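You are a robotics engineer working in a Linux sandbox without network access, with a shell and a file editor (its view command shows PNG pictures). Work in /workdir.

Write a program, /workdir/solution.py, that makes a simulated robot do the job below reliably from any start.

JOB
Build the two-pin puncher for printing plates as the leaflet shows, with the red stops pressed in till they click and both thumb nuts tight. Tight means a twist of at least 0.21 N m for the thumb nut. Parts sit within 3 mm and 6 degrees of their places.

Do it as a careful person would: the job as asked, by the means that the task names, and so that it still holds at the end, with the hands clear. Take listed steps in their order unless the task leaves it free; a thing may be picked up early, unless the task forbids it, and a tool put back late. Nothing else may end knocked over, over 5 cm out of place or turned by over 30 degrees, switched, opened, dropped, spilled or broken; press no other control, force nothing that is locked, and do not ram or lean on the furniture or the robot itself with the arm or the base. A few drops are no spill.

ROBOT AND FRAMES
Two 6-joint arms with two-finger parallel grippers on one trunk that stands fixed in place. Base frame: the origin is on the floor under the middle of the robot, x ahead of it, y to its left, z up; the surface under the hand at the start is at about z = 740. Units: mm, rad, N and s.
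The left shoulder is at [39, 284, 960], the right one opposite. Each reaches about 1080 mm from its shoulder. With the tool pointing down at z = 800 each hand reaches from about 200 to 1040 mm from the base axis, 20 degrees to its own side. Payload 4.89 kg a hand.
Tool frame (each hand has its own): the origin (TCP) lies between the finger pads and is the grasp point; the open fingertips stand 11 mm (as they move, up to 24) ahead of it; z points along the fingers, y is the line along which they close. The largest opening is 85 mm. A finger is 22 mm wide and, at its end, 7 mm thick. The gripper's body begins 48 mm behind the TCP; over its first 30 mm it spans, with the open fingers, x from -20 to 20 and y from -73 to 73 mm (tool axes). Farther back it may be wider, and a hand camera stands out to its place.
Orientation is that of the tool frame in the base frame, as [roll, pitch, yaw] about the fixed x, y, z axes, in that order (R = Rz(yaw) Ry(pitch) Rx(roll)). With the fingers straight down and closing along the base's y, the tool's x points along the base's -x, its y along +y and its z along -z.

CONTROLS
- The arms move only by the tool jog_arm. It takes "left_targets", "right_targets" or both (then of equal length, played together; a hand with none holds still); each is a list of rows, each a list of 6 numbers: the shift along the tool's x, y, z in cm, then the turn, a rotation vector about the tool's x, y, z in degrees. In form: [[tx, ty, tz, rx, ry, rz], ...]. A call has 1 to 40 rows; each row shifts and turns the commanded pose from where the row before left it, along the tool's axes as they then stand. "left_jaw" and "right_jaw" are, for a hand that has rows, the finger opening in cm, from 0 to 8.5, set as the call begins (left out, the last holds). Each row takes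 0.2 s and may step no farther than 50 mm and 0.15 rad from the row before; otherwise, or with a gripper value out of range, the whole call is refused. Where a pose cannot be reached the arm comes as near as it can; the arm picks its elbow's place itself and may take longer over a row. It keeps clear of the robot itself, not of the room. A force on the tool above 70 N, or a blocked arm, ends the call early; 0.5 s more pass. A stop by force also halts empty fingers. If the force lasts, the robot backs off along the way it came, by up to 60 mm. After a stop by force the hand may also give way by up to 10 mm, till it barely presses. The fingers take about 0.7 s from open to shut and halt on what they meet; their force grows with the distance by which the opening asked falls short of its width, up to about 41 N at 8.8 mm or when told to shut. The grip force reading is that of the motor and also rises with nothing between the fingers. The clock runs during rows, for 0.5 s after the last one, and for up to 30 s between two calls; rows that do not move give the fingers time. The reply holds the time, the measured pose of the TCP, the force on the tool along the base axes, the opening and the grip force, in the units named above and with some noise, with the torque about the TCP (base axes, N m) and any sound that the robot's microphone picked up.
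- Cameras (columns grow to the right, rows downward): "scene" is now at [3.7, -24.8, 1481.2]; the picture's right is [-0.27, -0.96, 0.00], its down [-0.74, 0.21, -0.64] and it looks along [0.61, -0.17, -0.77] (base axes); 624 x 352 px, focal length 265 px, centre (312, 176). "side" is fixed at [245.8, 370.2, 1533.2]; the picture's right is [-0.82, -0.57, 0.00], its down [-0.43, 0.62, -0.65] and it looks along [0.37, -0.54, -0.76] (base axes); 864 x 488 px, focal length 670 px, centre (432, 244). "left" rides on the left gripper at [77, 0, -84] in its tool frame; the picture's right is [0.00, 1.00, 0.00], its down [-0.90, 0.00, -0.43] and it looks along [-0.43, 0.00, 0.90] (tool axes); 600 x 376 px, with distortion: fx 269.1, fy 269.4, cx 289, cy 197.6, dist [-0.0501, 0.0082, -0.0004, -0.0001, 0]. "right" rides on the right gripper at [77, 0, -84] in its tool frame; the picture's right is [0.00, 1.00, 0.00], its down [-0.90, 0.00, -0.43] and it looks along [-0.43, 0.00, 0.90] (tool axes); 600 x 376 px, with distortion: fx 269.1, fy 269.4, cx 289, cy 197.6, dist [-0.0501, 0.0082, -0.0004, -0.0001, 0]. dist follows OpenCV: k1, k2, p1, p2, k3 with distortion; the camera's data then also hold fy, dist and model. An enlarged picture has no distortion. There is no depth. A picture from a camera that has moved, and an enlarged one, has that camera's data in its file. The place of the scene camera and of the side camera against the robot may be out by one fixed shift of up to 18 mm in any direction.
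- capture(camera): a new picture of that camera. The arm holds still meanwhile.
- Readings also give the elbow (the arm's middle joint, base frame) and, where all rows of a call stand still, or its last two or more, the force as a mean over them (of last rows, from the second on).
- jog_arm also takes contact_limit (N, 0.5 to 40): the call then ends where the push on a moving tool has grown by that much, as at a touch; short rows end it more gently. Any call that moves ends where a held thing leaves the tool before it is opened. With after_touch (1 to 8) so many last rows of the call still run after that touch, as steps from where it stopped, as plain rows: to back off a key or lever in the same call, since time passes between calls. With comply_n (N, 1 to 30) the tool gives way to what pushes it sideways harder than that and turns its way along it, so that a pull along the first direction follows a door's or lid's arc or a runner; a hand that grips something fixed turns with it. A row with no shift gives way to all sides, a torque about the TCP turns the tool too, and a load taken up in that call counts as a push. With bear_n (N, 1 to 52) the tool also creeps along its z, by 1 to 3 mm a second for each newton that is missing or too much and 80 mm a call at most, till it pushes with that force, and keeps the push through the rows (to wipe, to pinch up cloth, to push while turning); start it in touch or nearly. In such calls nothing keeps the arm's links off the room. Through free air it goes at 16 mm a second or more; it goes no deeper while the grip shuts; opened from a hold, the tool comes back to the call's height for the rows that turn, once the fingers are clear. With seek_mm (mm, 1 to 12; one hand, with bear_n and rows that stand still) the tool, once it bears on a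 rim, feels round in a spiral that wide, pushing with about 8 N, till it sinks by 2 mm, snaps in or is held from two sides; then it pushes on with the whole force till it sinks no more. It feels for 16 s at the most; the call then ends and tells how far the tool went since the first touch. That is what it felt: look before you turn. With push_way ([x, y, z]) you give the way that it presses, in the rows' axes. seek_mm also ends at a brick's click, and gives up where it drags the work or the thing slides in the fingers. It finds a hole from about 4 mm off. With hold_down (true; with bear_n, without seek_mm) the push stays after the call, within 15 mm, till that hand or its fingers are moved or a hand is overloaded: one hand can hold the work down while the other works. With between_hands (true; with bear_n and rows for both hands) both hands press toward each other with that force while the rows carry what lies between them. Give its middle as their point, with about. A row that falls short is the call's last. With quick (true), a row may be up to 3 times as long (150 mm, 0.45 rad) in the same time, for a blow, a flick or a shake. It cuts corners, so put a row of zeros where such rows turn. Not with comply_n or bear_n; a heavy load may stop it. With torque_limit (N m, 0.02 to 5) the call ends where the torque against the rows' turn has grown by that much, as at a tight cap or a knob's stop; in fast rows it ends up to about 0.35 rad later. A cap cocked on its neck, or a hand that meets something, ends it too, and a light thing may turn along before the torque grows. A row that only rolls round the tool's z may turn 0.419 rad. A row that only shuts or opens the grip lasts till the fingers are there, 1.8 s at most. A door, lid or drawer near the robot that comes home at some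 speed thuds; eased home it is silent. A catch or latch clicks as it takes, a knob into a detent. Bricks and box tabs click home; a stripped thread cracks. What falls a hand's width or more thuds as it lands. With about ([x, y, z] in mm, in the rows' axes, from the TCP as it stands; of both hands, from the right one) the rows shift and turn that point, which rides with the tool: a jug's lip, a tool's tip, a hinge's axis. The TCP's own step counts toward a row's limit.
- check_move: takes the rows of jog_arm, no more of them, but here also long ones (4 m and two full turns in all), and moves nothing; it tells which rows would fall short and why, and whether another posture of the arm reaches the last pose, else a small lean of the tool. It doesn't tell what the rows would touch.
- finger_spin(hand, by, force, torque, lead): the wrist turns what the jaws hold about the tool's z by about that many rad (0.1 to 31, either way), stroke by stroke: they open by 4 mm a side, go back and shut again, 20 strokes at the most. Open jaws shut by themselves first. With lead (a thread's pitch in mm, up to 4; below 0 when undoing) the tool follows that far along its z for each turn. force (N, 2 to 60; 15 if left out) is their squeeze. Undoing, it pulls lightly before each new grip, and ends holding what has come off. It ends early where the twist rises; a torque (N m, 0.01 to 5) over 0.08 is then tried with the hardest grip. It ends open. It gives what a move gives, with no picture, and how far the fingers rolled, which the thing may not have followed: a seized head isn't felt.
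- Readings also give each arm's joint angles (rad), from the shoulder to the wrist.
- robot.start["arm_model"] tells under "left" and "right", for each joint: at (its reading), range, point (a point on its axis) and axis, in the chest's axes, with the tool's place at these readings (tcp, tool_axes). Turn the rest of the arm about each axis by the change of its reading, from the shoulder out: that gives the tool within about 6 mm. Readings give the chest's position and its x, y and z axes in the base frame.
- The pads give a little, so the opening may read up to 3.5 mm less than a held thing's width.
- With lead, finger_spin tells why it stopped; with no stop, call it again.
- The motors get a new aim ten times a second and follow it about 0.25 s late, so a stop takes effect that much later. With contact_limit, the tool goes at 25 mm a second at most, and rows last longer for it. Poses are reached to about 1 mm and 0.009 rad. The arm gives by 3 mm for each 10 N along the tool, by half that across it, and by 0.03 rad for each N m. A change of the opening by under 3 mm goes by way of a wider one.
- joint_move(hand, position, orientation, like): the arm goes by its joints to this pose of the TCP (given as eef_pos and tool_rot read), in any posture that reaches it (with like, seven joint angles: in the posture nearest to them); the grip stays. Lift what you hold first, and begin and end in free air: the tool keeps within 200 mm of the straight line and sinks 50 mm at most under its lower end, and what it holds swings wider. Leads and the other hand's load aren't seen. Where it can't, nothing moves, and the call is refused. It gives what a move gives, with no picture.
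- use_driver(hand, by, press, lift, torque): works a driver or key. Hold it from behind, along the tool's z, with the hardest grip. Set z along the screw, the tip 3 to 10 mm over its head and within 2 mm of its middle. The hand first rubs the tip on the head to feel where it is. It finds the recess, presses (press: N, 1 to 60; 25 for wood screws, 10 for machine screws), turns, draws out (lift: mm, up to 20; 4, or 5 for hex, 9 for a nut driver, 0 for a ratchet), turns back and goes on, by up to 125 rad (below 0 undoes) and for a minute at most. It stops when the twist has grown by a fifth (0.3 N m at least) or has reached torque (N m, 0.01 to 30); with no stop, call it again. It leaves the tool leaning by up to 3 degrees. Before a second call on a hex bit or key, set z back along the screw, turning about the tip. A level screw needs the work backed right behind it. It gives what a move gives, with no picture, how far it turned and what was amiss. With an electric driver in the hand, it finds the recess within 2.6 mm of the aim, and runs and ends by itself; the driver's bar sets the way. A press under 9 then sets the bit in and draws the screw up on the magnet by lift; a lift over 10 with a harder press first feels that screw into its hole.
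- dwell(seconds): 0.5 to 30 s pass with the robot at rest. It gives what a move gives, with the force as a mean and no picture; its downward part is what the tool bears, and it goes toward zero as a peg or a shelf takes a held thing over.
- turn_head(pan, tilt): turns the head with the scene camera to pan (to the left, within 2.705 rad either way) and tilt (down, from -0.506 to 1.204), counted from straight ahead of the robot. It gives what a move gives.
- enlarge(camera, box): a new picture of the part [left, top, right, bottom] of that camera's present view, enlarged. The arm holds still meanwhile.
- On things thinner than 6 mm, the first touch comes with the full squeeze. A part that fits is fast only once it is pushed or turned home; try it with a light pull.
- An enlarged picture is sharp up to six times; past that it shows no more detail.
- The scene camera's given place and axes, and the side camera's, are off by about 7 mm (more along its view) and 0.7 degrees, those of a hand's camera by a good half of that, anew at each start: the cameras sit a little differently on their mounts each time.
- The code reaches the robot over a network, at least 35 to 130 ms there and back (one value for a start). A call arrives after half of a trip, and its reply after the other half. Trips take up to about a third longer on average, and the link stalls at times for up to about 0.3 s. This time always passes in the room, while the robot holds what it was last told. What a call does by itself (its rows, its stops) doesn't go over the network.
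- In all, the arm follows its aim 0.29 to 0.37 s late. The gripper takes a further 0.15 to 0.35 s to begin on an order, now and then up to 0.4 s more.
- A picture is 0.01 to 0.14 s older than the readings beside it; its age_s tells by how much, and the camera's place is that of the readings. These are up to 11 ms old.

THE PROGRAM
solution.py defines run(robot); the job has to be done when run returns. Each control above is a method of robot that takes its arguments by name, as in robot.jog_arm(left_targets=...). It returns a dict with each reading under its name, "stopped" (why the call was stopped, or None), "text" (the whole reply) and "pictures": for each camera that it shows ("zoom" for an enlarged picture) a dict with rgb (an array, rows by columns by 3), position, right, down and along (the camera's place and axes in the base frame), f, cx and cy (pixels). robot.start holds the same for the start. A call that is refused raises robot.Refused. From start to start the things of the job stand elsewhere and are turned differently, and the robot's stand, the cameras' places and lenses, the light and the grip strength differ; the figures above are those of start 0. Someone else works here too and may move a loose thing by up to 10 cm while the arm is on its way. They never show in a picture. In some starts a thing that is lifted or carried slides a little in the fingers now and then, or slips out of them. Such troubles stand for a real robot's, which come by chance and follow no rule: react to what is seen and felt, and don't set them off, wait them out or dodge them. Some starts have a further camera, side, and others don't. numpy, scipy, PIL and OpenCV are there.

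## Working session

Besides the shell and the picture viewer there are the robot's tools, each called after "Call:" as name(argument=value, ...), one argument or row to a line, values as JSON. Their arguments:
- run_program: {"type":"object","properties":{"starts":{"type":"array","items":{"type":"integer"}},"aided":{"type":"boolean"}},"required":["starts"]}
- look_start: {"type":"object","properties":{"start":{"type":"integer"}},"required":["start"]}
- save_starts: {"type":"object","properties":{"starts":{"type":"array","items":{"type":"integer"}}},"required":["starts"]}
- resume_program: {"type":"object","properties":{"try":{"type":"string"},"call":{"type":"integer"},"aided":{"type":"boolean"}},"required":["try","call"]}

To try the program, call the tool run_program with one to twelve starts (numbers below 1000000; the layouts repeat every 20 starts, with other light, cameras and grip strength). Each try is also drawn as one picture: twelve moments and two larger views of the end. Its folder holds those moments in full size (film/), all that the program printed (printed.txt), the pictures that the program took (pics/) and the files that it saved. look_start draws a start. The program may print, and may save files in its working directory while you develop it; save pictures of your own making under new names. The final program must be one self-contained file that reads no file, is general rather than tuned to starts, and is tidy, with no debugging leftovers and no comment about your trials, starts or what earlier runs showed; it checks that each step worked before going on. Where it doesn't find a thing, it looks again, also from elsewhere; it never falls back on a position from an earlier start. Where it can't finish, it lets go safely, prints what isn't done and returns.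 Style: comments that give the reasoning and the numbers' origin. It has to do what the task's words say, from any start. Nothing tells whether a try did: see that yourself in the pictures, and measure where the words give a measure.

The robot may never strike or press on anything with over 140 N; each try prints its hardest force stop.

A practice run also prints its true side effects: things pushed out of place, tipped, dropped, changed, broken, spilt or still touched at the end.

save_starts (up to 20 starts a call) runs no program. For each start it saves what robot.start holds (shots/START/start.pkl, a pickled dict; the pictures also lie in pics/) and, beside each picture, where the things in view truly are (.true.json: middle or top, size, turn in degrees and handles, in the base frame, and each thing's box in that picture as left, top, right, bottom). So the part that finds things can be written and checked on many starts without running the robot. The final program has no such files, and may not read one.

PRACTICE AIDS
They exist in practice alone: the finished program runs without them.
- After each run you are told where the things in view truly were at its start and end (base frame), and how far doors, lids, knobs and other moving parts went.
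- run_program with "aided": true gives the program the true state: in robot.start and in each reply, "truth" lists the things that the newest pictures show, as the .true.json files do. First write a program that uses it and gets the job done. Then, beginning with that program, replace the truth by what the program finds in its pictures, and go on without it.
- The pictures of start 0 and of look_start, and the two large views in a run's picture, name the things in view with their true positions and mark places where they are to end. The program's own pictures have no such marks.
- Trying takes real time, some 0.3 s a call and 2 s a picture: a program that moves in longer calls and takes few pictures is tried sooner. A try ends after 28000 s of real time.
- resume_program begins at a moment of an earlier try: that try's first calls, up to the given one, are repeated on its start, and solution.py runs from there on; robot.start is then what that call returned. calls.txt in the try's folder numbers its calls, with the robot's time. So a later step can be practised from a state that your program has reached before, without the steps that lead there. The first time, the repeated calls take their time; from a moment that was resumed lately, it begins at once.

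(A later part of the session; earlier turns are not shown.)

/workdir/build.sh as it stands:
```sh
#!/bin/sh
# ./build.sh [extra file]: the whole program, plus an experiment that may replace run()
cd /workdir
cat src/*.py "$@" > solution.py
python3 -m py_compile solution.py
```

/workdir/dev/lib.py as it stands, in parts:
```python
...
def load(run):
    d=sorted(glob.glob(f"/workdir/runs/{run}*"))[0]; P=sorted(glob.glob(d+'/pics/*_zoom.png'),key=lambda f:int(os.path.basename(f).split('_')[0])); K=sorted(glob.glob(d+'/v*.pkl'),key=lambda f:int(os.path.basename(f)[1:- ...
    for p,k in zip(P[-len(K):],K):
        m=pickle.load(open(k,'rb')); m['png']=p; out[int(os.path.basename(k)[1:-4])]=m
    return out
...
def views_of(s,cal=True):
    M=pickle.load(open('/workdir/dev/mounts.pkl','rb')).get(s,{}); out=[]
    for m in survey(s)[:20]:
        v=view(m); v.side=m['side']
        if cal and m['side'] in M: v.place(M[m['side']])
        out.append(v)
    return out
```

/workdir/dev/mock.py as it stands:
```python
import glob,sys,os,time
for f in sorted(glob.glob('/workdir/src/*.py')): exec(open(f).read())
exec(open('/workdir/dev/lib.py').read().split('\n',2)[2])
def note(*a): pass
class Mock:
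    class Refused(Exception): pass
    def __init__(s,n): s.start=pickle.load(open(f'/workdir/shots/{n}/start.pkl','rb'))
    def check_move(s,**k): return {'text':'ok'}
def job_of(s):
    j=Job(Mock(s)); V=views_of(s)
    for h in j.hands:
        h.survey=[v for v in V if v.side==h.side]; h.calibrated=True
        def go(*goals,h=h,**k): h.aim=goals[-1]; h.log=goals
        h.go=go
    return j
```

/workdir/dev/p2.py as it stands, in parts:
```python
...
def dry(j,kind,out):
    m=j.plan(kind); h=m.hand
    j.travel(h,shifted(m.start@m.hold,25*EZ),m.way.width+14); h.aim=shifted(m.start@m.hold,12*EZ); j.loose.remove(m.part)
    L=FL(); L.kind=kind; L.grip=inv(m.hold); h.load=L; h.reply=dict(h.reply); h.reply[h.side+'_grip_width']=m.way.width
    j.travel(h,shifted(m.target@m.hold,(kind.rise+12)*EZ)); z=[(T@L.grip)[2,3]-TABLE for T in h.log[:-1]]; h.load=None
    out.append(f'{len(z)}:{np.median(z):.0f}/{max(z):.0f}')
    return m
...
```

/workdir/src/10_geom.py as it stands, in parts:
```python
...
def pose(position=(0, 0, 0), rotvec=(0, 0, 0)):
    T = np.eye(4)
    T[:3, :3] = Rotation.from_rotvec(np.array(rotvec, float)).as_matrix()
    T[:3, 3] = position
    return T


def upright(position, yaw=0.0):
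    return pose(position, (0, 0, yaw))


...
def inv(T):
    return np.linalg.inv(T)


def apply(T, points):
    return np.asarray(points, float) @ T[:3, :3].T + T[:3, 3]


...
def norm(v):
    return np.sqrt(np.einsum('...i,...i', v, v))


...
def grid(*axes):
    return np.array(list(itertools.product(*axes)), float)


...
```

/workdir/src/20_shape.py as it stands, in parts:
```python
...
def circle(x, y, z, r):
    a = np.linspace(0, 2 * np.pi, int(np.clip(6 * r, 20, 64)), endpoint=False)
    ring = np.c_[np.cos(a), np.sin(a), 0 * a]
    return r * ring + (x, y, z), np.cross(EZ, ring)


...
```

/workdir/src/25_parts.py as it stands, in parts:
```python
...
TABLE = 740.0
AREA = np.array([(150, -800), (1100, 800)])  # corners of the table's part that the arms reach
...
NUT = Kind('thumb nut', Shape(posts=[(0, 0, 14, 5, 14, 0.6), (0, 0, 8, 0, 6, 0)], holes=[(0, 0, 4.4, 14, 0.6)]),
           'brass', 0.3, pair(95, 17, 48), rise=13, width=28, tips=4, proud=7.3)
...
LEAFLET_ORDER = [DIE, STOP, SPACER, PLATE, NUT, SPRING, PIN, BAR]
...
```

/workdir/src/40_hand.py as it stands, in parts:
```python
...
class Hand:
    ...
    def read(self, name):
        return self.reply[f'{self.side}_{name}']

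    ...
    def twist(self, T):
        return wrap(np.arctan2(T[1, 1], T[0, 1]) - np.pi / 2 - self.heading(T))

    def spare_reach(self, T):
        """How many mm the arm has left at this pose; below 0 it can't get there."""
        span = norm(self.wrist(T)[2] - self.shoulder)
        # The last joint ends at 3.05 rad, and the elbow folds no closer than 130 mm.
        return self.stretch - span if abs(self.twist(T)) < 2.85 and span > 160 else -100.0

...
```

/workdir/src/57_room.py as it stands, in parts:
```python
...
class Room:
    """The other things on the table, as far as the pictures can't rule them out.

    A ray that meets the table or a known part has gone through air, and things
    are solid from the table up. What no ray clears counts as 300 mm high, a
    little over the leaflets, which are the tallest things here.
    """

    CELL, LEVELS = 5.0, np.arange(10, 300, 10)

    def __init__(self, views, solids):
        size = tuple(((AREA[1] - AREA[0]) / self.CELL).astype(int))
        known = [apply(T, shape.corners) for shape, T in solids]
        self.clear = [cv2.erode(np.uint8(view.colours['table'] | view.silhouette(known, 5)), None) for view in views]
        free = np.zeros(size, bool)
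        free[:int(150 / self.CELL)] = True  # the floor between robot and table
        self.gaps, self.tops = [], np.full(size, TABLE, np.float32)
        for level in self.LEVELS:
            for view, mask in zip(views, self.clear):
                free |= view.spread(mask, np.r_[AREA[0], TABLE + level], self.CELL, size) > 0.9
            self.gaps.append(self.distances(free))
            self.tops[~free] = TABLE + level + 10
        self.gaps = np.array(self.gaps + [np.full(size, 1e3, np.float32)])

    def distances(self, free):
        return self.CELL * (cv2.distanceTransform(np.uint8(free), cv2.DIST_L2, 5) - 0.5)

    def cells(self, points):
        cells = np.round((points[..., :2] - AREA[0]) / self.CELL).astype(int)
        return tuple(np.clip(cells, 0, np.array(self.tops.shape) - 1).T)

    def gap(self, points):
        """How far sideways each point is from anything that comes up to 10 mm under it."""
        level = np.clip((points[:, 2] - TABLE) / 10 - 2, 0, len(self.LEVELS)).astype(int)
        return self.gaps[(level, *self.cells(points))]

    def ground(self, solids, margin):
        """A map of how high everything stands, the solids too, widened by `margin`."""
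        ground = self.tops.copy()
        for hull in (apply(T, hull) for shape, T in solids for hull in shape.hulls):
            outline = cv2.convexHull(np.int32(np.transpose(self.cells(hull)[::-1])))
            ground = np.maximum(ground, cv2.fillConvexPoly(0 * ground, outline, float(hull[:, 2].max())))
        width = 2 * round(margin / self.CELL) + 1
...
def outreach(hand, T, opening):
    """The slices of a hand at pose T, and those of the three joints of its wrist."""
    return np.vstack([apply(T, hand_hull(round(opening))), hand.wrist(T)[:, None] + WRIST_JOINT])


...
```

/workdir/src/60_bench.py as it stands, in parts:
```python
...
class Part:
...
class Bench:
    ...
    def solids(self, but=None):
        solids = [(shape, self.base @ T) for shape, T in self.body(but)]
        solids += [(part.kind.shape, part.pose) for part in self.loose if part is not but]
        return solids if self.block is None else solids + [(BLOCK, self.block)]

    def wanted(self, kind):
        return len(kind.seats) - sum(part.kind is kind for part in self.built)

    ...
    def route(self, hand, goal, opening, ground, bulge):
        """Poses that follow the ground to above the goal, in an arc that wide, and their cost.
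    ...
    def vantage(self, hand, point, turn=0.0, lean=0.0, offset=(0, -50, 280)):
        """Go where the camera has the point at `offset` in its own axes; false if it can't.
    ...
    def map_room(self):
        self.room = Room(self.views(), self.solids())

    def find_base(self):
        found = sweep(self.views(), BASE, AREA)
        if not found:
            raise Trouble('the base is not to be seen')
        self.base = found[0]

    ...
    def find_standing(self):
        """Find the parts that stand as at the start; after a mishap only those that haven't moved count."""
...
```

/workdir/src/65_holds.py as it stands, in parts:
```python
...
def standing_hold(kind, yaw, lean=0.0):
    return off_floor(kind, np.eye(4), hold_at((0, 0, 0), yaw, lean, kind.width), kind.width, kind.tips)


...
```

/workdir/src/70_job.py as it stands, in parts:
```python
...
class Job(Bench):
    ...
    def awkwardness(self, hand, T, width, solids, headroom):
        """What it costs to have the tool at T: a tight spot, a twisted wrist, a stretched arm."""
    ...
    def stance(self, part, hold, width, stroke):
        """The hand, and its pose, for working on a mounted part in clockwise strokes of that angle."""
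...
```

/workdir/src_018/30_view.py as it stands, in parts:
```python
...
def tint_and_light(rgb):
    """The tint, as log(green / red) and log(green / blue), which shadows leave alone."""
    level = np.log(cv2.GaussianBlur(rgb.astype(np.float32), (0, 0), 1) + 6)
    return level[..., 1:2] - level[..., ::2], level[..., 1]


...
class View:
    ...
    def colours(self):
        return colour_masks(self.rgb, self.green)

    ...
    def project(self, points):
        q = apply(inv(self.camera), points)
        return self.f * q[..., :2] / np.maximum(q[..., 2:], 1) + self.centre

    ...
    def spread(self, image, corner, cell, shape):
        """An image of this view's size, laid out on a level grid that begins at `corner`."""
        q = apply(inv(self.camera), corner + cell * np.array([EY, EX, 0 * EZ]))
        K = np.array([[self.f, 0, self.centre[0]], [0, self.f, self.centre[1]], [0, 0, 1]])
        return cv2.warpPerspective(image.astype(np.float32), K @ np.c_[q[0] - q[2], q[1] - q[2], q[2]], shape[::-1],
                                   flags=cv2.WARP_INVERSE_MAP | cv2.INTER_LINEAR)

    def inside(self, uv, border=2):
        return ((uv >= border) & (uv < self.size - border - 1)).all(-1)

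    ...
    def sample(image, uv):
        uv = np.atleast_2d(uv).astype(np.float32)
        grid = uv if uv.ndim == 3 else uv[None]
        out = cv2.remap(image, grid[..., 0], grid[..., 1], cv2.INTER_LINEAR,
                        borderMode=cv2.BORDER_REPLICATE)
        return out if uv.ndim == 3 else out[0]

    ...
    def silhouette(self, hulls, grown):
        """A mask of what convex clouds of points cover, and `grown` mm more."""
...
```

```bash
cd /workdir && cat > dev/p3.py <<'E'
import sys
args=sys.argv[1:]
exec(open('/workdir/dev/p2.py').read().split("if __name__")[0])
def roommap(j,marks=(),name='/workdir/pics/a.png'):
    g=j.room.ground(j.solids(),0); im=cv2.applyColorMap(np.uint8(np.clip((g-TABLE)*0.85,0,255)),cv2.COLORMAP_JET); im=cv2.resize(im,None,fx=3,fy=3,interpolation=cv2.INTER_NEAREST)
    for pts,col in marks:
        for p in np.reshape(pts,(-1,3)): c=(p[:2]-AREA[0])/5*3+1.5; cv2.circle(im,(int(c[1]),int(c[0])),1,col,-1)
    im=im[::-1,::-1].copy()
    if name: cv2.imwrite(name,im)
    return im
if __name__=='__main__':
  ims=[]
  for s in map(int,args):
    j=job_of(s); j.find_base(); j.map_room(); j.find_standing(); out=[]
    tr=j.travel
    def travel(h,g,o=None):
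        try: tr(h,g,o)
        except Trouble:
            print(s,kind.name,h.side,'from',h.aim[:3,3],h.spare_reach(h.aim),h.twist(h.aim),'to',g[:3,3],h.spare_reach(g),h.twist(g),h.opening,o)
            for m in (20,5):
                c,p=j.route(h,g,max(o or 0,h.opening),j.room.ground(j.solids(),m),0); print(m,[(round(T[2,3]-TABLE),round(h.spare_reach(T))) for T in p])
            ims.append(roommap(j,[(outreach(h,g,85),(255,255,255)),([T[:3,3] for T in p],(0,0,0))],None)); raise
    j.travel=travel
    try:
      for kind in LEAFLET_ORDER:
        while j.wanted(kind):
            m=dry(j,kind,out); p=Part(kind,inv(j.base)@m.target); j.built.append(p)
            if kind is NUT:
                h,g=j.stance(p,standing_hold(NUT,0),28,2.7); j.tried=[]
                if s==13 and not j.wanted(NUT): ims.append(roommap(j,[(outreach(h,g@upright((0,0,0),a),42),(255,255,255)) for a in (0,1.3,2.7)],None)); print([[round(min(1e5,j.awkwardness(hh,j.base@p.pose@upright((0,0,0),t)@standing_hold(NUT,0),28,j.solids(p),30))) for t in NUT.turns] for hh in j.hands]); raise Trouble
            assert j.vantage(m.hand,apply(j.base,(0,0,20)))
    except Trouble: pass
  cv2.imwrite('/workdir/pics/a.png',np.vstack([i[100:] for i in ims]))
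E
timeout 550 python3 dev/p3.py 5 17 13
```

```text
5 guide plate left from [539.3  165.58 950.25] 331.74643357547234 0.0 to [816.76  66.83 790.06] 50.877293444859106 1.8626163969865317 21 70
20 [(210, 332), (201, 327), (191, 321), (182, 314), (173, 305), (163, 295), (154, 284), (144, 270), (140, 254), (170, 227), (200, 198), (230, 167), (260, 134), (290, 99), (320, 63), (344, 27), (344, 1), (344, -26)]
5 [(210, 332), (201, 327), (191, 321), (182, 314), (173, 305), (163, 295), (154, 284), (144, 270), (135, 255), (144, 234), (174, 206), (204, 176), (234, 144), (264, 109), (294, 73), (324, 36), (324, 9), (324, -18)]
17 guide plate right from [ 340. -640. 1075.] 392.5821315767768 1.0516528305245618 to [ 902.77 -117.53  787.3 ] 28.752720478458173 1.361735290461212 21 70
20 [(341, 387), (341, 385), (341, 383), (341, 380), (319, 394), (319, 390), (319, 385), (341, 363), (341, 357), (341, 351), (341, 344), (341, 337), (319, 345), (319, 337), (296, 344), (266, 354), (236, 361), (219, 359), (212, 351), (205, 342), (198, 332), (191, 322), (184, 312), (177, 301), (171, 289), (164, 277), (157, 265), (150, 252), (143, 239), (136, 226), (130, 212), (123, 198), (127, 181), (157, 158), (187, 133), (217, 108), (247, 82), (277, 55), (296, 32), (319, 7), (341, -17), (341, -33), (341, -48)]
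5 [(341, 387), (341, 385), (341, 383), (319, 398), (308, 404), (301, 405), (294, 405), (319, 380), (319, 374), (319, 368), (319, 361), (319, 353), (296, 362), (296, 353), (266, 364), (236, 372), (225, 367), (219, 359), (212, 351), (205, 342), (198, 332), (191, 322), (184, 312), (177, 301), (171, 289), (164, 277), (157, 265), (150, 252), (143, 239), (136, 226), (130, 212), (123, 198), (116, 184), (116, 168), (146, 145), (176, 121), (206, 96), (236, 70), (266, 44), (296, 17), (319, -8), (319, -24), (319, -39)]
[[100000, 100000, 100000, 100000, 100000, 100000, 100000, 100000, 100000, 100000, 100000, 100000, 100000, 100000, 100000, 100000, 100000, 100000, 100000, 100000, 100000, 100000, 100000, 100000], [378, 378, 379, 380, 381, 383, 386, 388, 391, 395, 399, 100000, 100000, 402, 398, 394, 390, 387, 385, 383, 381, 379, 378, 378]]
```

View /workdir/pics/a.png

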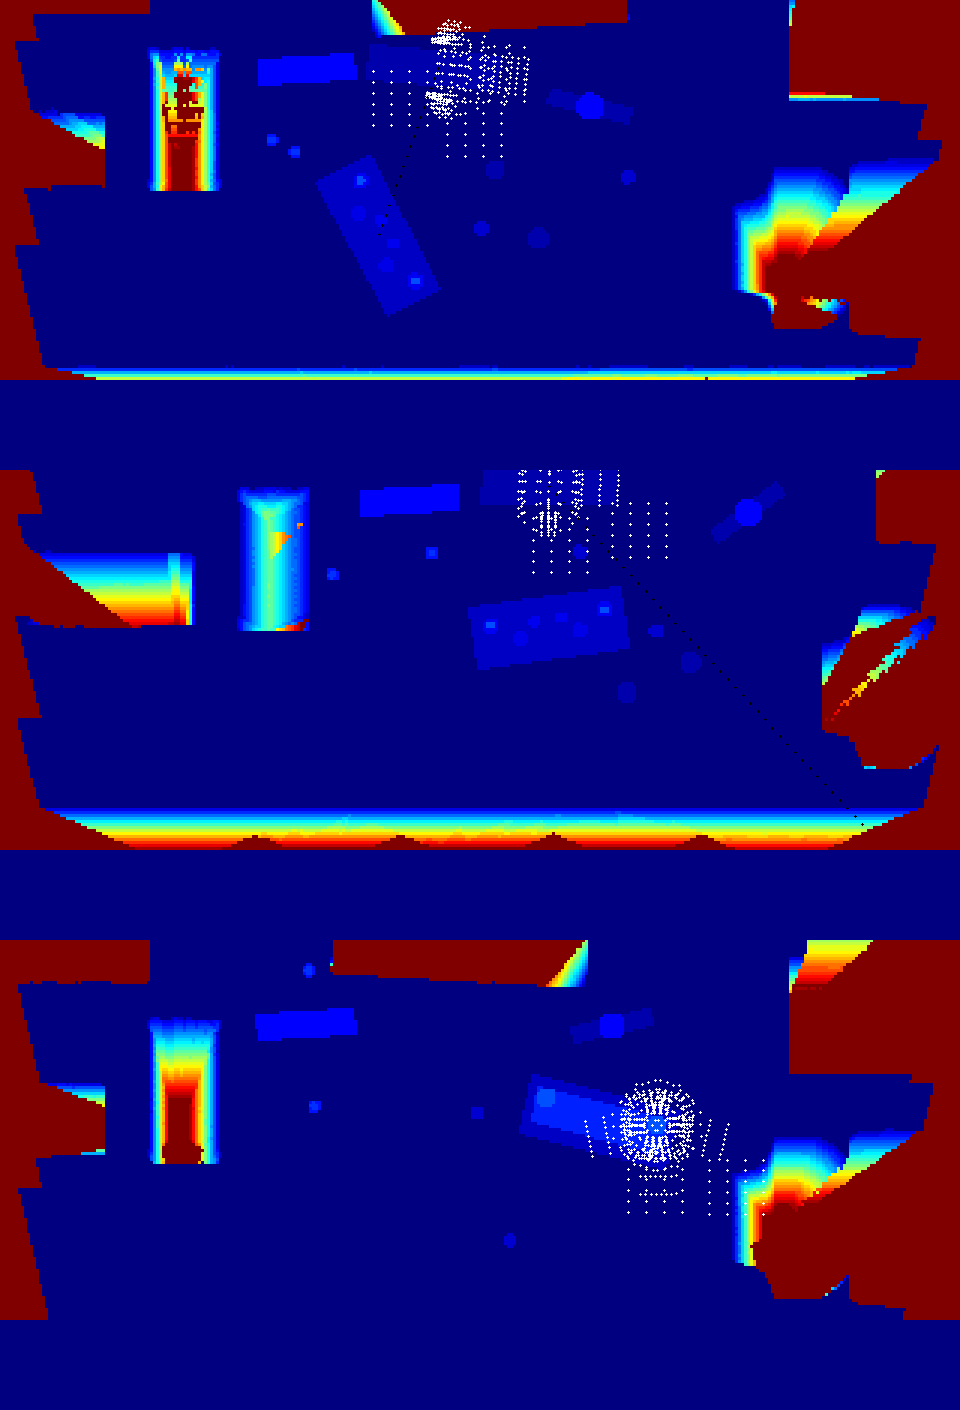

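```bash
cd /workdir && python3 - <<'E'
import cv2,numpy as np,json,glob
ims=[]
for s in (5,17,13):
    f=glob.glob(f'shots/{s}/pics/*scene.png')[0]; ims.append(cv2.resize(cv2.imread(f),None,fx=1.4,fy=1.4))
    T={}
    for g in glob.glob(f'shots/{s}/pics/*.true.json'):
        for t in json.load(open(g))['things']: T[(t['name'],tuple(t['centre']))]=t
    print(s,[(t['name'],t['centre'],t.get('size'),t.get('yaw')) for t in T.values() if not any(k in t['name'] for k in ('punch','stop','spacer','nut','spring','bar'))])
cv2.imwrite('pics/a.png',np.vstack(ims))
E
```

```text
5 [('guide plate', [818.0, 75.0, 746.0], [220.0, 56.0, 13.0], 84.0), ('red roller', [730.0, 460.0, 767.0], [222.0, 36.0, 36.0], 0.0)]
17 [('guide plate', [902.0, -118.0, 746.0], [220.0, 56.0, 13.0], -91.0), ('red roller', [780.0, 310.0, 767.0], [222.0, 36.0, 36.0], 0.0)]
13 [('guide plate', [770.0, 65.0, 746.0], [220.0, 56.0, 13.0], -103.0), ('pin block', [791.0, 288.0, 759.0], [160.0, 40.0, 38.0], -87.0)]
```

View /workdir/pics/a.png

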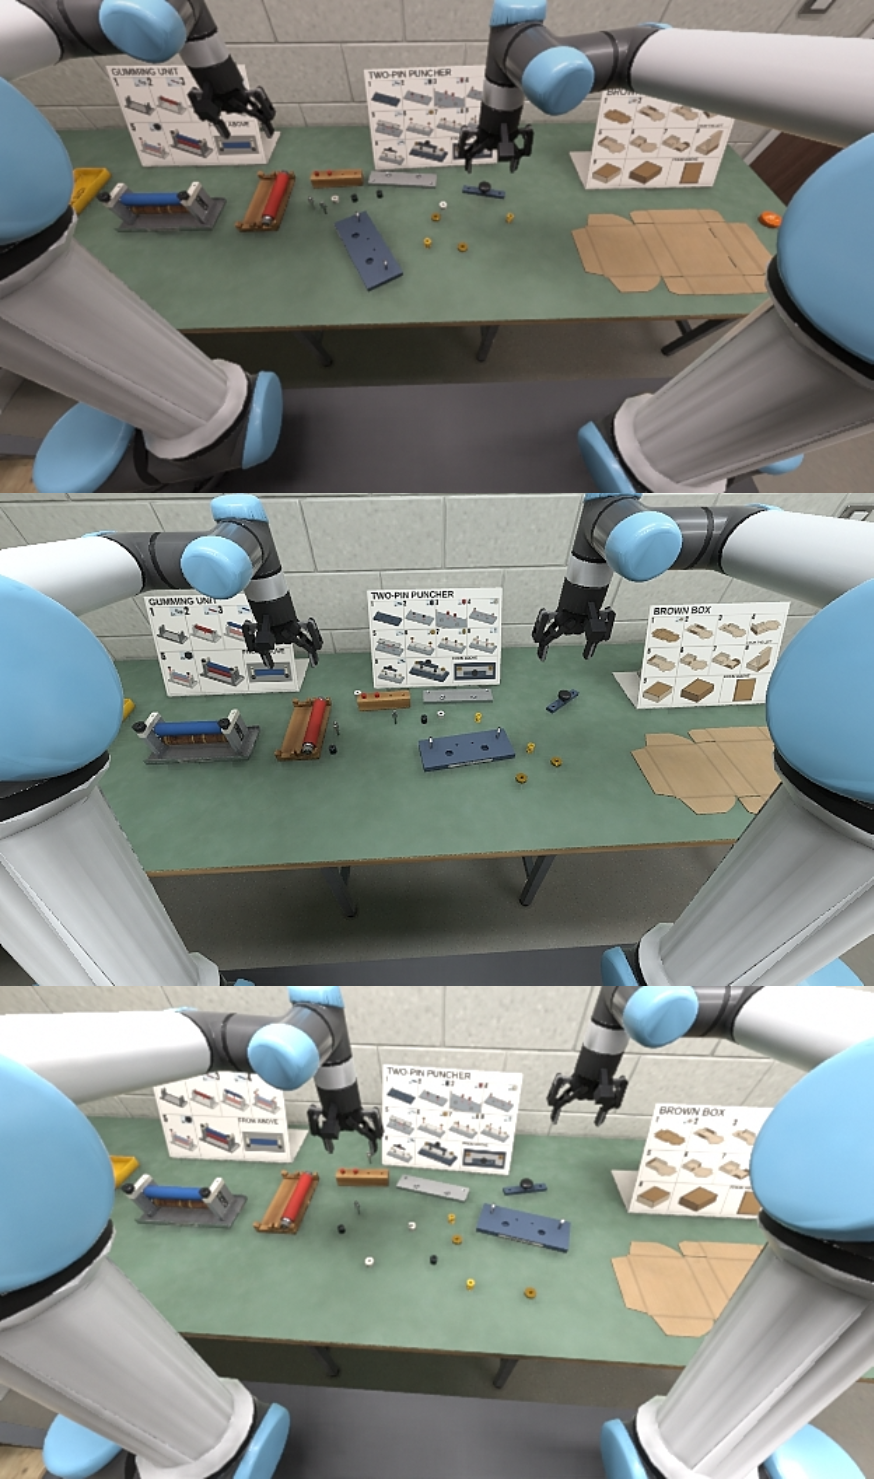

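```bash
cd /workdir && python3 - <<'E'
import pickle,numpy as np
from scipy.optimize import least_squares
for s,px in ((17,[(367,97),(501,95),(373,195),(501,192)]),(13,[(383,79),(522,87),(381,179),(511,188)])):
    p=pickle.load(open(f'shots/{s}/start.pkl','rb'))['pictures']['scene']
    R=np.c_[p['right'],p['down'],p['along']]; o=np.array(p['position'])
    rays=[R@np.r_[(np.array(u)/1.4-(p['cx'],p['cy']))/p['f'],1] for u in px]
    bl,br=[o+r*(742-o[2])/r[2] for r in rays[2:]]
    d=(br-bl)/np.linalg.norm(br-bl); n=np.cross(d,[0,0,1]); n*=np.sign(n[0])
    def f(x):
        out=[]
        for b,r in zip((bl,br),rays[:2]):
            q=b+x[0]*n+[0,0,x[1]]-o; out+=list(np.cross(q,r/np.linalg.norm(r)))
        return out
    r=least_squares(f,[50,250]); print(s,bl.round(),br.round(),r.x.round(),np.degrees(np.arctan2(*r.x)).round(1),r.fun.round(1))
E
python3 - <<'E'
import pickle,numpy as np
m=pickle.load(open('/workdir/shots/0/start.pkl','rb'))['arm_model']['left']
p=np.array(m['point']);print(abs((m['tcp']-p[5])@m['axis'][6]))
E
```

```text
17 [969. 156. 742.] [ 962. -274.  742.] [187. 248.] 37.0 [ 1.2 -0.3  2.7  0.9  0.3  2. ]
13 [886. 265. 742.] [ 873. -174.  742.] [189. 248.] 37.3 [ 0.7 -1.6  0.7  1.   1.6  1.6]
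242.01142000000002
```

```bash
cd /workdir && python3 - <<'E'
f='/workdir/src/57_room.py'
s=open(f).read()
a=s.index('    A ray that meets'); b=s.index("    def distances")
s=s[:a]+'''    A ray that meets the table or a known part has gone through air, and things
    are solid from the table up. What no ray clears counts as 260 mm high, a
    little over the leaflets, which are the tallest things here.
    """

    CELL, LEVELS = 5.0, np.arange(10, 260, 10)

    def __init__(self, views, solids):
        size = tuple(((AREA[1] - AREA[0]) / self.CELL).astype(int))

        def seen(masks, level):
            return np.any([view.spread(mask, np.r_[AREA[0], TABLE + level], self.CELL, size) > 0.9
                           for view, mask in zip(views, masks)], 0)

        known = [apply(T, shape.corners) for shape, T in solids]
        self.clear = [cv2.erode(np.uint8(view.colours['table'] | view.silhouette(known, 5)), None) for view in views]
        wood = [cv2.morphologyEx(np.uint8(view.colours['wood']), cv2.MORPH_OPEN, np.ones((25, 25))) for view in views]
        paper = cv2.blur(np.float32(seen([view.colours['white'] for view in views], 0)), (15, 15)) > 0.25
        free = np.zeros(size, bool)
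        free[:int(150 / self.CELL)] = True  # the floor between robot and table
        self.gaps, self.tops = [], np.full(size, TABLE, np.float32)
        for level in self.LEVELS:
            # The leaflets lean away by 37 degrees; a cell for each level makes 27.
            free[1:] |= free[:-1] & paper[1:] & (level > 10)
            free |= seen(self.clear, level)
            if level == 80:  # nothing of wood or card is as high as this
                free |= cv2.dilate(np.uint8(seen(wood, 0)), None) > 0
            self.gaps.append(self.distances(free))
            self.tops[~free] = TABLE + level + 10
        self.gaps = np.array(self.gaps + [np.full(size, 1e3, np.float32)])

'''+s[b:]
open(f,'w').write(s)
E
cat > dev/p4.py <<'E'
import sys
A=sys.argv[1:]
exec(open('/workdir/dev/p3.py').read().split("if __name__=='__main__':\n  ims")[0])
ims=[]
for s in map(int,A):
    j=job_of(s); j.find_base(); j.map_room(); j.find_standing(); ims.append(cv2.resize(roommap(j,[],None),None,fx=2/3,fy=2/3,interpolation=cv2.INTER_NEAREST))
cv2.imwrite('/workdir/pics/a.png',np.vstack([np.hstack(ims[i:i+2]) for i in range(0,len(ims),2)]))
E
python3 dev/p4.py 5 17 13 15 0 8
```

```text
(no output)
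```

View /workdir/pics/a.png

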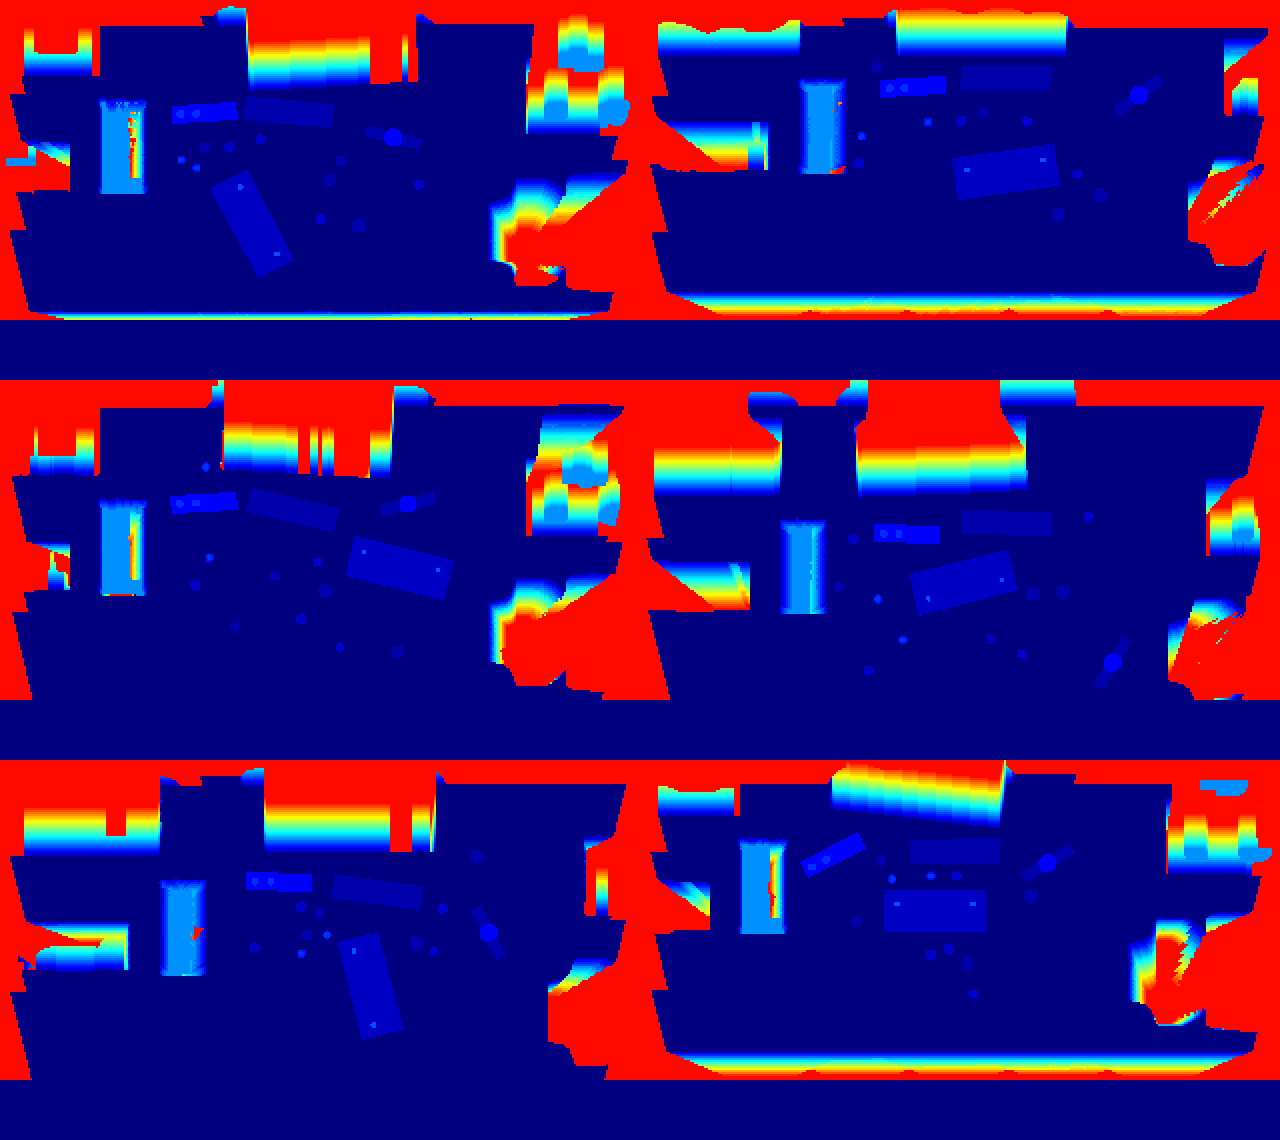

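```bash
cd /workdir && cat > /tmp/c.py <<'E'
exec(open('/workdir/dev/mock.py').read())
for s in (5,17,13,15,0,8,2,9):
    out=[]
    for v in views_of(s):
        P=grid(range(420,520,10),range(-720,-660,10),[740]); uv=v.project(P); ok=v.inside(uv)
        if ok.sum()>20:
            t=v.sample(tint_and_light(v.rgb)[0]-np.float32(v.green),uv[ok]); out.append(np.median(t,0).round(2).tolist())
    print(s,np.round(out,2).tolist())
E
python3 /tmp/c.py
```

```text
5 [[-0.31, 0.11], [-0.31, 0.12]]
17 [[-0.29, 0.09], [-0.3, 0.1]]
13 [[-0.31, 0.1], [-0.31, 0.1]]
15 [[-0.31, 0.1], [-0.31, 0.1]]
0 [[-0.3, 0.11], [-0.31, 0.12]]
8 [[-0.31, 0.09], [-0.31, 0.1]]
2 [[-0.3, 0.1], [-0.31, 0.1]]
9 [[-0.31, 0.1], [-0.31, 0.1]]
```

```bash
cd /workdir && python3 - <<'E'
def sub(f,a,b):
    s=open(f).read(); assert s.count(a)>=1,(f,a); open(f,'w').write(s.replace(a,b,1))
f='/workdir/src/57_room.py'
sub(f,"""        wood = [cv2.morphologyEx(np.uint8(view.colours['wood']), cv2.MORPH_OPEN, np.ones((25, 25))) for view in views]
        paper = cv2.blur(np.float32(seen([view.colours['white'] for view in views], 0)), (15, 15)) > 0.25
""","""        card, paper = (patches([view.colours[colour] for view in views]) for colour in ('card', 'white'))
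""")
sub(f,"""        known = [apply""","""        def patches(masks):
            \"\"\"The broad areas of one colour, with what is printed on them.\"\"\"
            closed = cv2.morphologyEx(np.uint8(seen(masks, 0)), cv2.MORPH_CLOSE, np.ones((21, 21)))
            return cv2.dilate(cv2.morphologyEx(closed, cv2.MORPH_OPEN, np.ones((21, 21))), None, iterations=3) > 0

        known = [apply""")
sub(f,"""            free |= seen(self.clear, level)
            if level == 80:  # nothing of wood or card is as high as this
                free |= cv2.dilate(np.uint8(seen(wood, 0)), None) > 0
""","""            # The card blank lies flat, but a part may stand at its edge.
            free |= seen(self.clear, level) | card & (level > 60)
""")
sub('/workdir/src/30_view.py',"""             'red':""","""             'card': norm(tint - (-0.31, 0.1)) < 0.05,
             'red':""")
E
python3 dev/p4.py 5 17 13 15 0 8
```

```text
(no output)
```

View /workdir/pics/a.png

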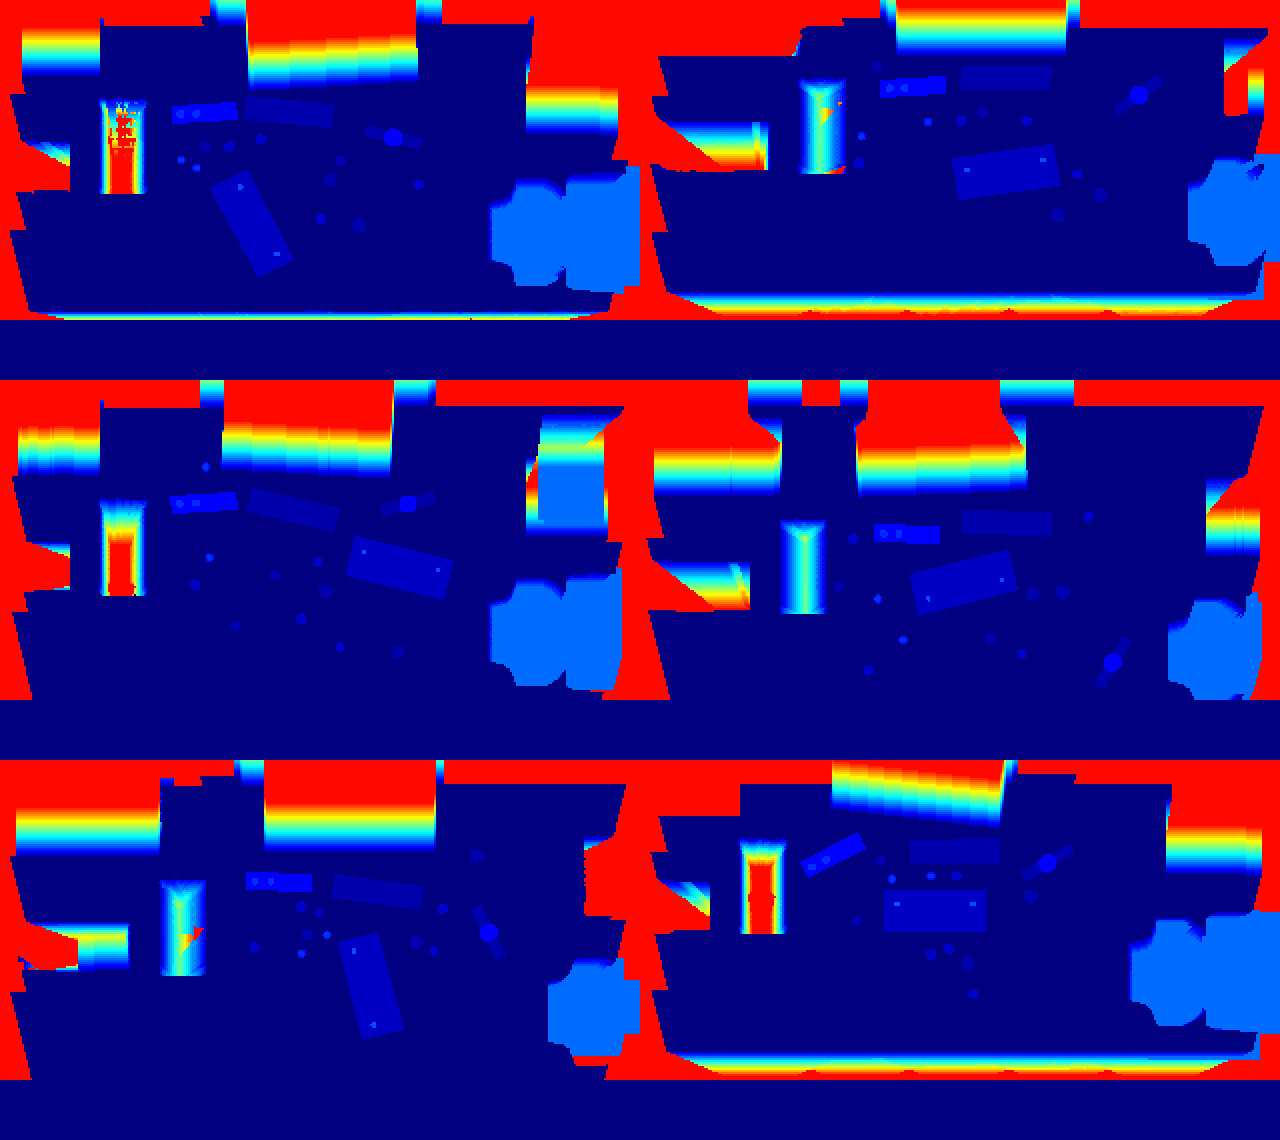

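```bash
cd /workdir && python3 - <<'E'
def sub(f,a,b):
    s=open(f).read(); assert s.count(a)>=1,(f,a); open(f,'w').write(s.replace(a,b,1))
f='/workdir/src/57_room.py'
sub(f,"""        def patches(masks):
            \"\"\"The broad areas of one colour, with what is printed on them.\"\"\"
            closed = cv2.morphologyEx(np.uint8(seen(masks, 0)), cv2.MORPH_CLOSE, np.ones((21, 21)))
            return cv2.dilate(cv2.morphologyEx(closed, cv2.MORPH_OPEN, np.ones((21, 21))), None, iterations=3) > 0
""","""        def patches(*colours):
            \"\"\"The broad areas of these colours, with what is printed or lies on them.\"\"\"
            area = seen([sum(view.colours[colour] for colour in colours) for view in views], 0)
            area = cv2.morphologyEx(np.uint8(area), cv2.MORPH_CLOSE, np.ones((21, 21)))
            return cv2.dilate(cv2.morphologyEx(area, cv2.MORPH_OPEN, np.ones((15, 15))), np.ones((7, 7))) > 0
""")
sub(f,"""        card, paper = (patches([view.colours[colour] for view in views]) for colour in ('card', 'white'))
""","""        paper, brown = patches('white'), patches('card', 'wood')
""")
sub(f,"""            # The card blank lies flat, but a part may stand at its edge.
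            free |= seen(self.clear, level) | card & (level > 60)
""","""            # What is brown, the card blank or the roller's tray, is under 70 mm high.
            free |= seen(self.clear, level) | brown & ~paper & (level > 70)
""")
E
sed -i 's/^            m=dry(j,kind,out); p=Part(kind,inv(j.base)@m.target); j.built.append(p)$/&/' dev/p2.py
(OMP_NUM_THREADS=1 timeout 550 python3 dev/p2.py 5 6 7 8 9 10 11 0 2 > /tmp/a.txt 2>&1 &) ; OMP_NUM_THREADS=1 timeout 550 python3 dev/p2.py 17 18 19 13 14 15 16 4 12 > /tmp/b.txt 2>&1; sleep 20; cat /tmp/a.txt /tmp/b.txt
```

```text
5 28 True diel6 17:21/40 diel7 24:18/40 stopl50 18:53/75 stopl51 17:52/75 spacl5 34:14/75 spacl5 15:28/75 platl186L8 31:47/75 nutl0 13:38/75 F144 nutl0 23:14/75 F144 spril11 10:62/76 sprir16 24:14/69 pinl7 26:14/81 pinl2 10:69/81 barr11 23:14/102
6 24 True diel6 25:14/34 diel8 21:14/40 stopl51 16:52/64 stopl52 19:47/57 spacl5 21:34/75 spacl13 19:52/75 platl13 21:49/75 nutl1 8:68/75 F144 nutl4 16:76/76 F144 sprir16 24:14/69 sprir11 12:76/76 pinl7 23:14/81 pinl2 10:76/81 barl8 30:14/102
7 22 True diel6 7:34/34 diel7 20:28/40 stopl51 20:45/65 stopl51 21:45/52 spacl5 11:45/75 spacl7 15:75/75 platr52 22:75/75 nutr0 12:25/75 F144 nutr0 28:14/75 F145 sprir11 16:34/69 sprir22 14:20/69 pinl7 25:14/81 pinl3 13:14/81 barr10 23:14/102
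8 19 True dier6 7:34/34 dier7 6:34/40 stopl56 15:65/75 stopl52 19:52/75 spacl5 8:62/75 spacl5 15:66/75 platl52 10:75/75 nutl0 13:62/75 F145 nutr5 9:58/75 F145 sprir11 12:20/69 sprir16 9:62/69 pinl7 8:71/81 pinl2 11:62/81 barr6 28:14/102
9 20 True diel6 21:34/40 diel7 12:50/75 stopl51 15:54/75 stopl53 19:52/75 spacl5 10:38/75 spacr10 12:45/75 platr8 10:75/75 nutr0 10:62/75 F145 nutr0 32:14/75 F144 sprir11 31:14/69 sprir11 11:62/69 pinr2 12:62/81 pinl7 24:14/81 barr6 32:14/102
10 20 True dier6 11:34/38 dier7 12:40/45 stopr50 14:52/54 stopl55 14:52/75 spacl5 11:34/75 spacl5 8:62/75 platr77L16 10:75/75 nutr0 9:62/75 F144 nutr0 12:48/75 F144 sprir11 12:72/76 sprir11 9:62/69 pinr2 14:24/81 pinl7 29:14/81 barr11 22:76/102
11 21 True diel6 19:34/34 dier11 10:34/34 stopl55 13:52/64 stopl51 17:47/66 spacl5 8:69/75 spacl6 25:52/75 platr20 23:52/75 nutr0 31:14/75 F144 nutr0 11:62/75 F144 sprir11 10:62/76 sprir11 9:62/69 pinr2 20:14/81 pinr3 11:76/81 barr6 18:48/102
0 22 True diel6 22:14/40 diel7 13:66/75 stopl51 34:14/54 stopl51 32:14/52 spacl5 17:72/75 spacl5 8:70/75 platr16 16:75/75 nutr0 24:14/75 F145 nutr1 13:62/75 F145 sprir11 10:41/69 sprir11 16:14/69 pinr2 11:76/81 pinr2 23:14/81 barr9 24:14/102
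2 26 True diel6 11:66/75 diel8 29:14/40 stopl51 16:53/75 stopl51 16:52/75 spacl5 14:40/75 spacl5 10:52/75 platr11 12:75/75 nutr0 13:62/75 F144 nutr0 11:36/75 F144 sprir11 17:14/69 sprir11 20:14/62 pinr2 21:14/81 pinl7 16:52/81 barl11 22:34/102
17 27 True dier8 12:34/40 diel16 18:31/75 stopl54 18:61/66 stopl57 18:47/57 spacr10 10:40/75 spacl30 25:52/75 platr558 14:42/75 nutr0 15:62/75 F144 nutr0 11:62/75 F144 sprir11 8:76/76 sprir11 11:62/69 pinl7 12:76/81 pinl6 29:14/81 barr7 32:14/102
18 25 True diel6 6:34/34 diel11 26:39/74 stopl51 22:41/54 stopl54 27:42/74 spacl5 11:34/75 spacl7 23:54/75 platr48 14:75/75 nutr0 15:36/75 F144 nutr0 24:14/75 F144 sprir11 11:33/69 spril16 14:62/76 pinl2 16:14/81 pinl2 15:14/81 barr15 27:34/102
19 22 True dier6 12:54/75 diel11 28:34/52 stopl51 22:34/65 stopl51 21:42/52 spacl5 10:42/75 spacl9 17:14/75 platl8 16:75/75 nutr5 30:14/75 F144 nutr0 20:14/75 F144 sprir11 16:20/62 sprir11 11:62/69 pinr2 13:81/81 pinr2 13:34/81 barr5 31:14/102
13 22 True dier6 16:14/34 diel15 39:14/34 stopl51 30:43/75 stopl56 31:52/75 spacl5 14:38/75 spacr10 31:14/75 platr10 17:75/75 nutr0 15:34/75 F144 nutr0 22:24/75 F144 sprir11 13:14/62 sprir11 24:14/69 pinl7 23:14/81 pinl8 32:53/102 barr6 11:76/102
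14 21 True dier6 17:14/62 dier6 28:18/34 stopl62 30:31/54 stopl85L8 29:38/52 spacl6 36:25/75 spacr92L16 32:44/75 platr3 15:47/75 nutr0 29:14/75 F144 nutr0 27:14/75 F144 sprir11 14:26/76 sprir11 21:14/69 pinr2 25:14/81 pinr2 25:14/81 barr8 20:76/102
15 21 True diel6 14:34/52 diel7 30:14/40 stopl51 14:49/65 stopl51 12:49/52 spacl5 10:40/75 spacl12 19:34/75 platr20 22:75/75 nutr0 10:49/75 F144 nutr0 25:14/75 F145 sprir11 32:14/69 sprir11 13:34/76 pinr2 11:76/81 pinr2 15:81/102 barr6 24:14/102
16 21 True diel6 17:34/34 diel7 17:31/75 stopl51 32:28/65 stopl51 44:14/52 spacl5 17:28/75 spacl5 18:14/75 platl8 15:75/75 nutl0 11:36/75 F144 nutr5 21:30/75 F145 sprir11 17:51/62 sprir11 16:14/69 pinr3 30:14/81 pinl7 23:14/81 barr11 13:42/102
4 22 True dier6 31:27/34 dier45L8 34:35/52 stopr51 30:38/54 stopr51 35:27/57 spacr5 32:14/75 spacr5 17:14/75 platr9 19:34/75 nutr0 10:62/75 F144 nutr0 9:62/75 F145 sprir11 21:14/69 sprir11 13:34/69 pinr2 25:14/81 pinr2 27:14/81 barr12 15:102/102
12 26 True diel6 16:29/34 diel7 10:38/40 stopl51 18:43/54 stopl51 21:47/52 spacl5 9:50/75 spacl5 22:69/75 platl13 9:75/75 nutl1 15:62/75 F145 nutr5 11:36/75 F144 sprir11 6:62/69 sprir11 22:14/69 pinr2 29:14/81 pinr2 11:76/81 barr2 20:76/102
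```

```bash
cd /workdir && ./build.sh && cp -r src src_020
```

```text
(no output)
```

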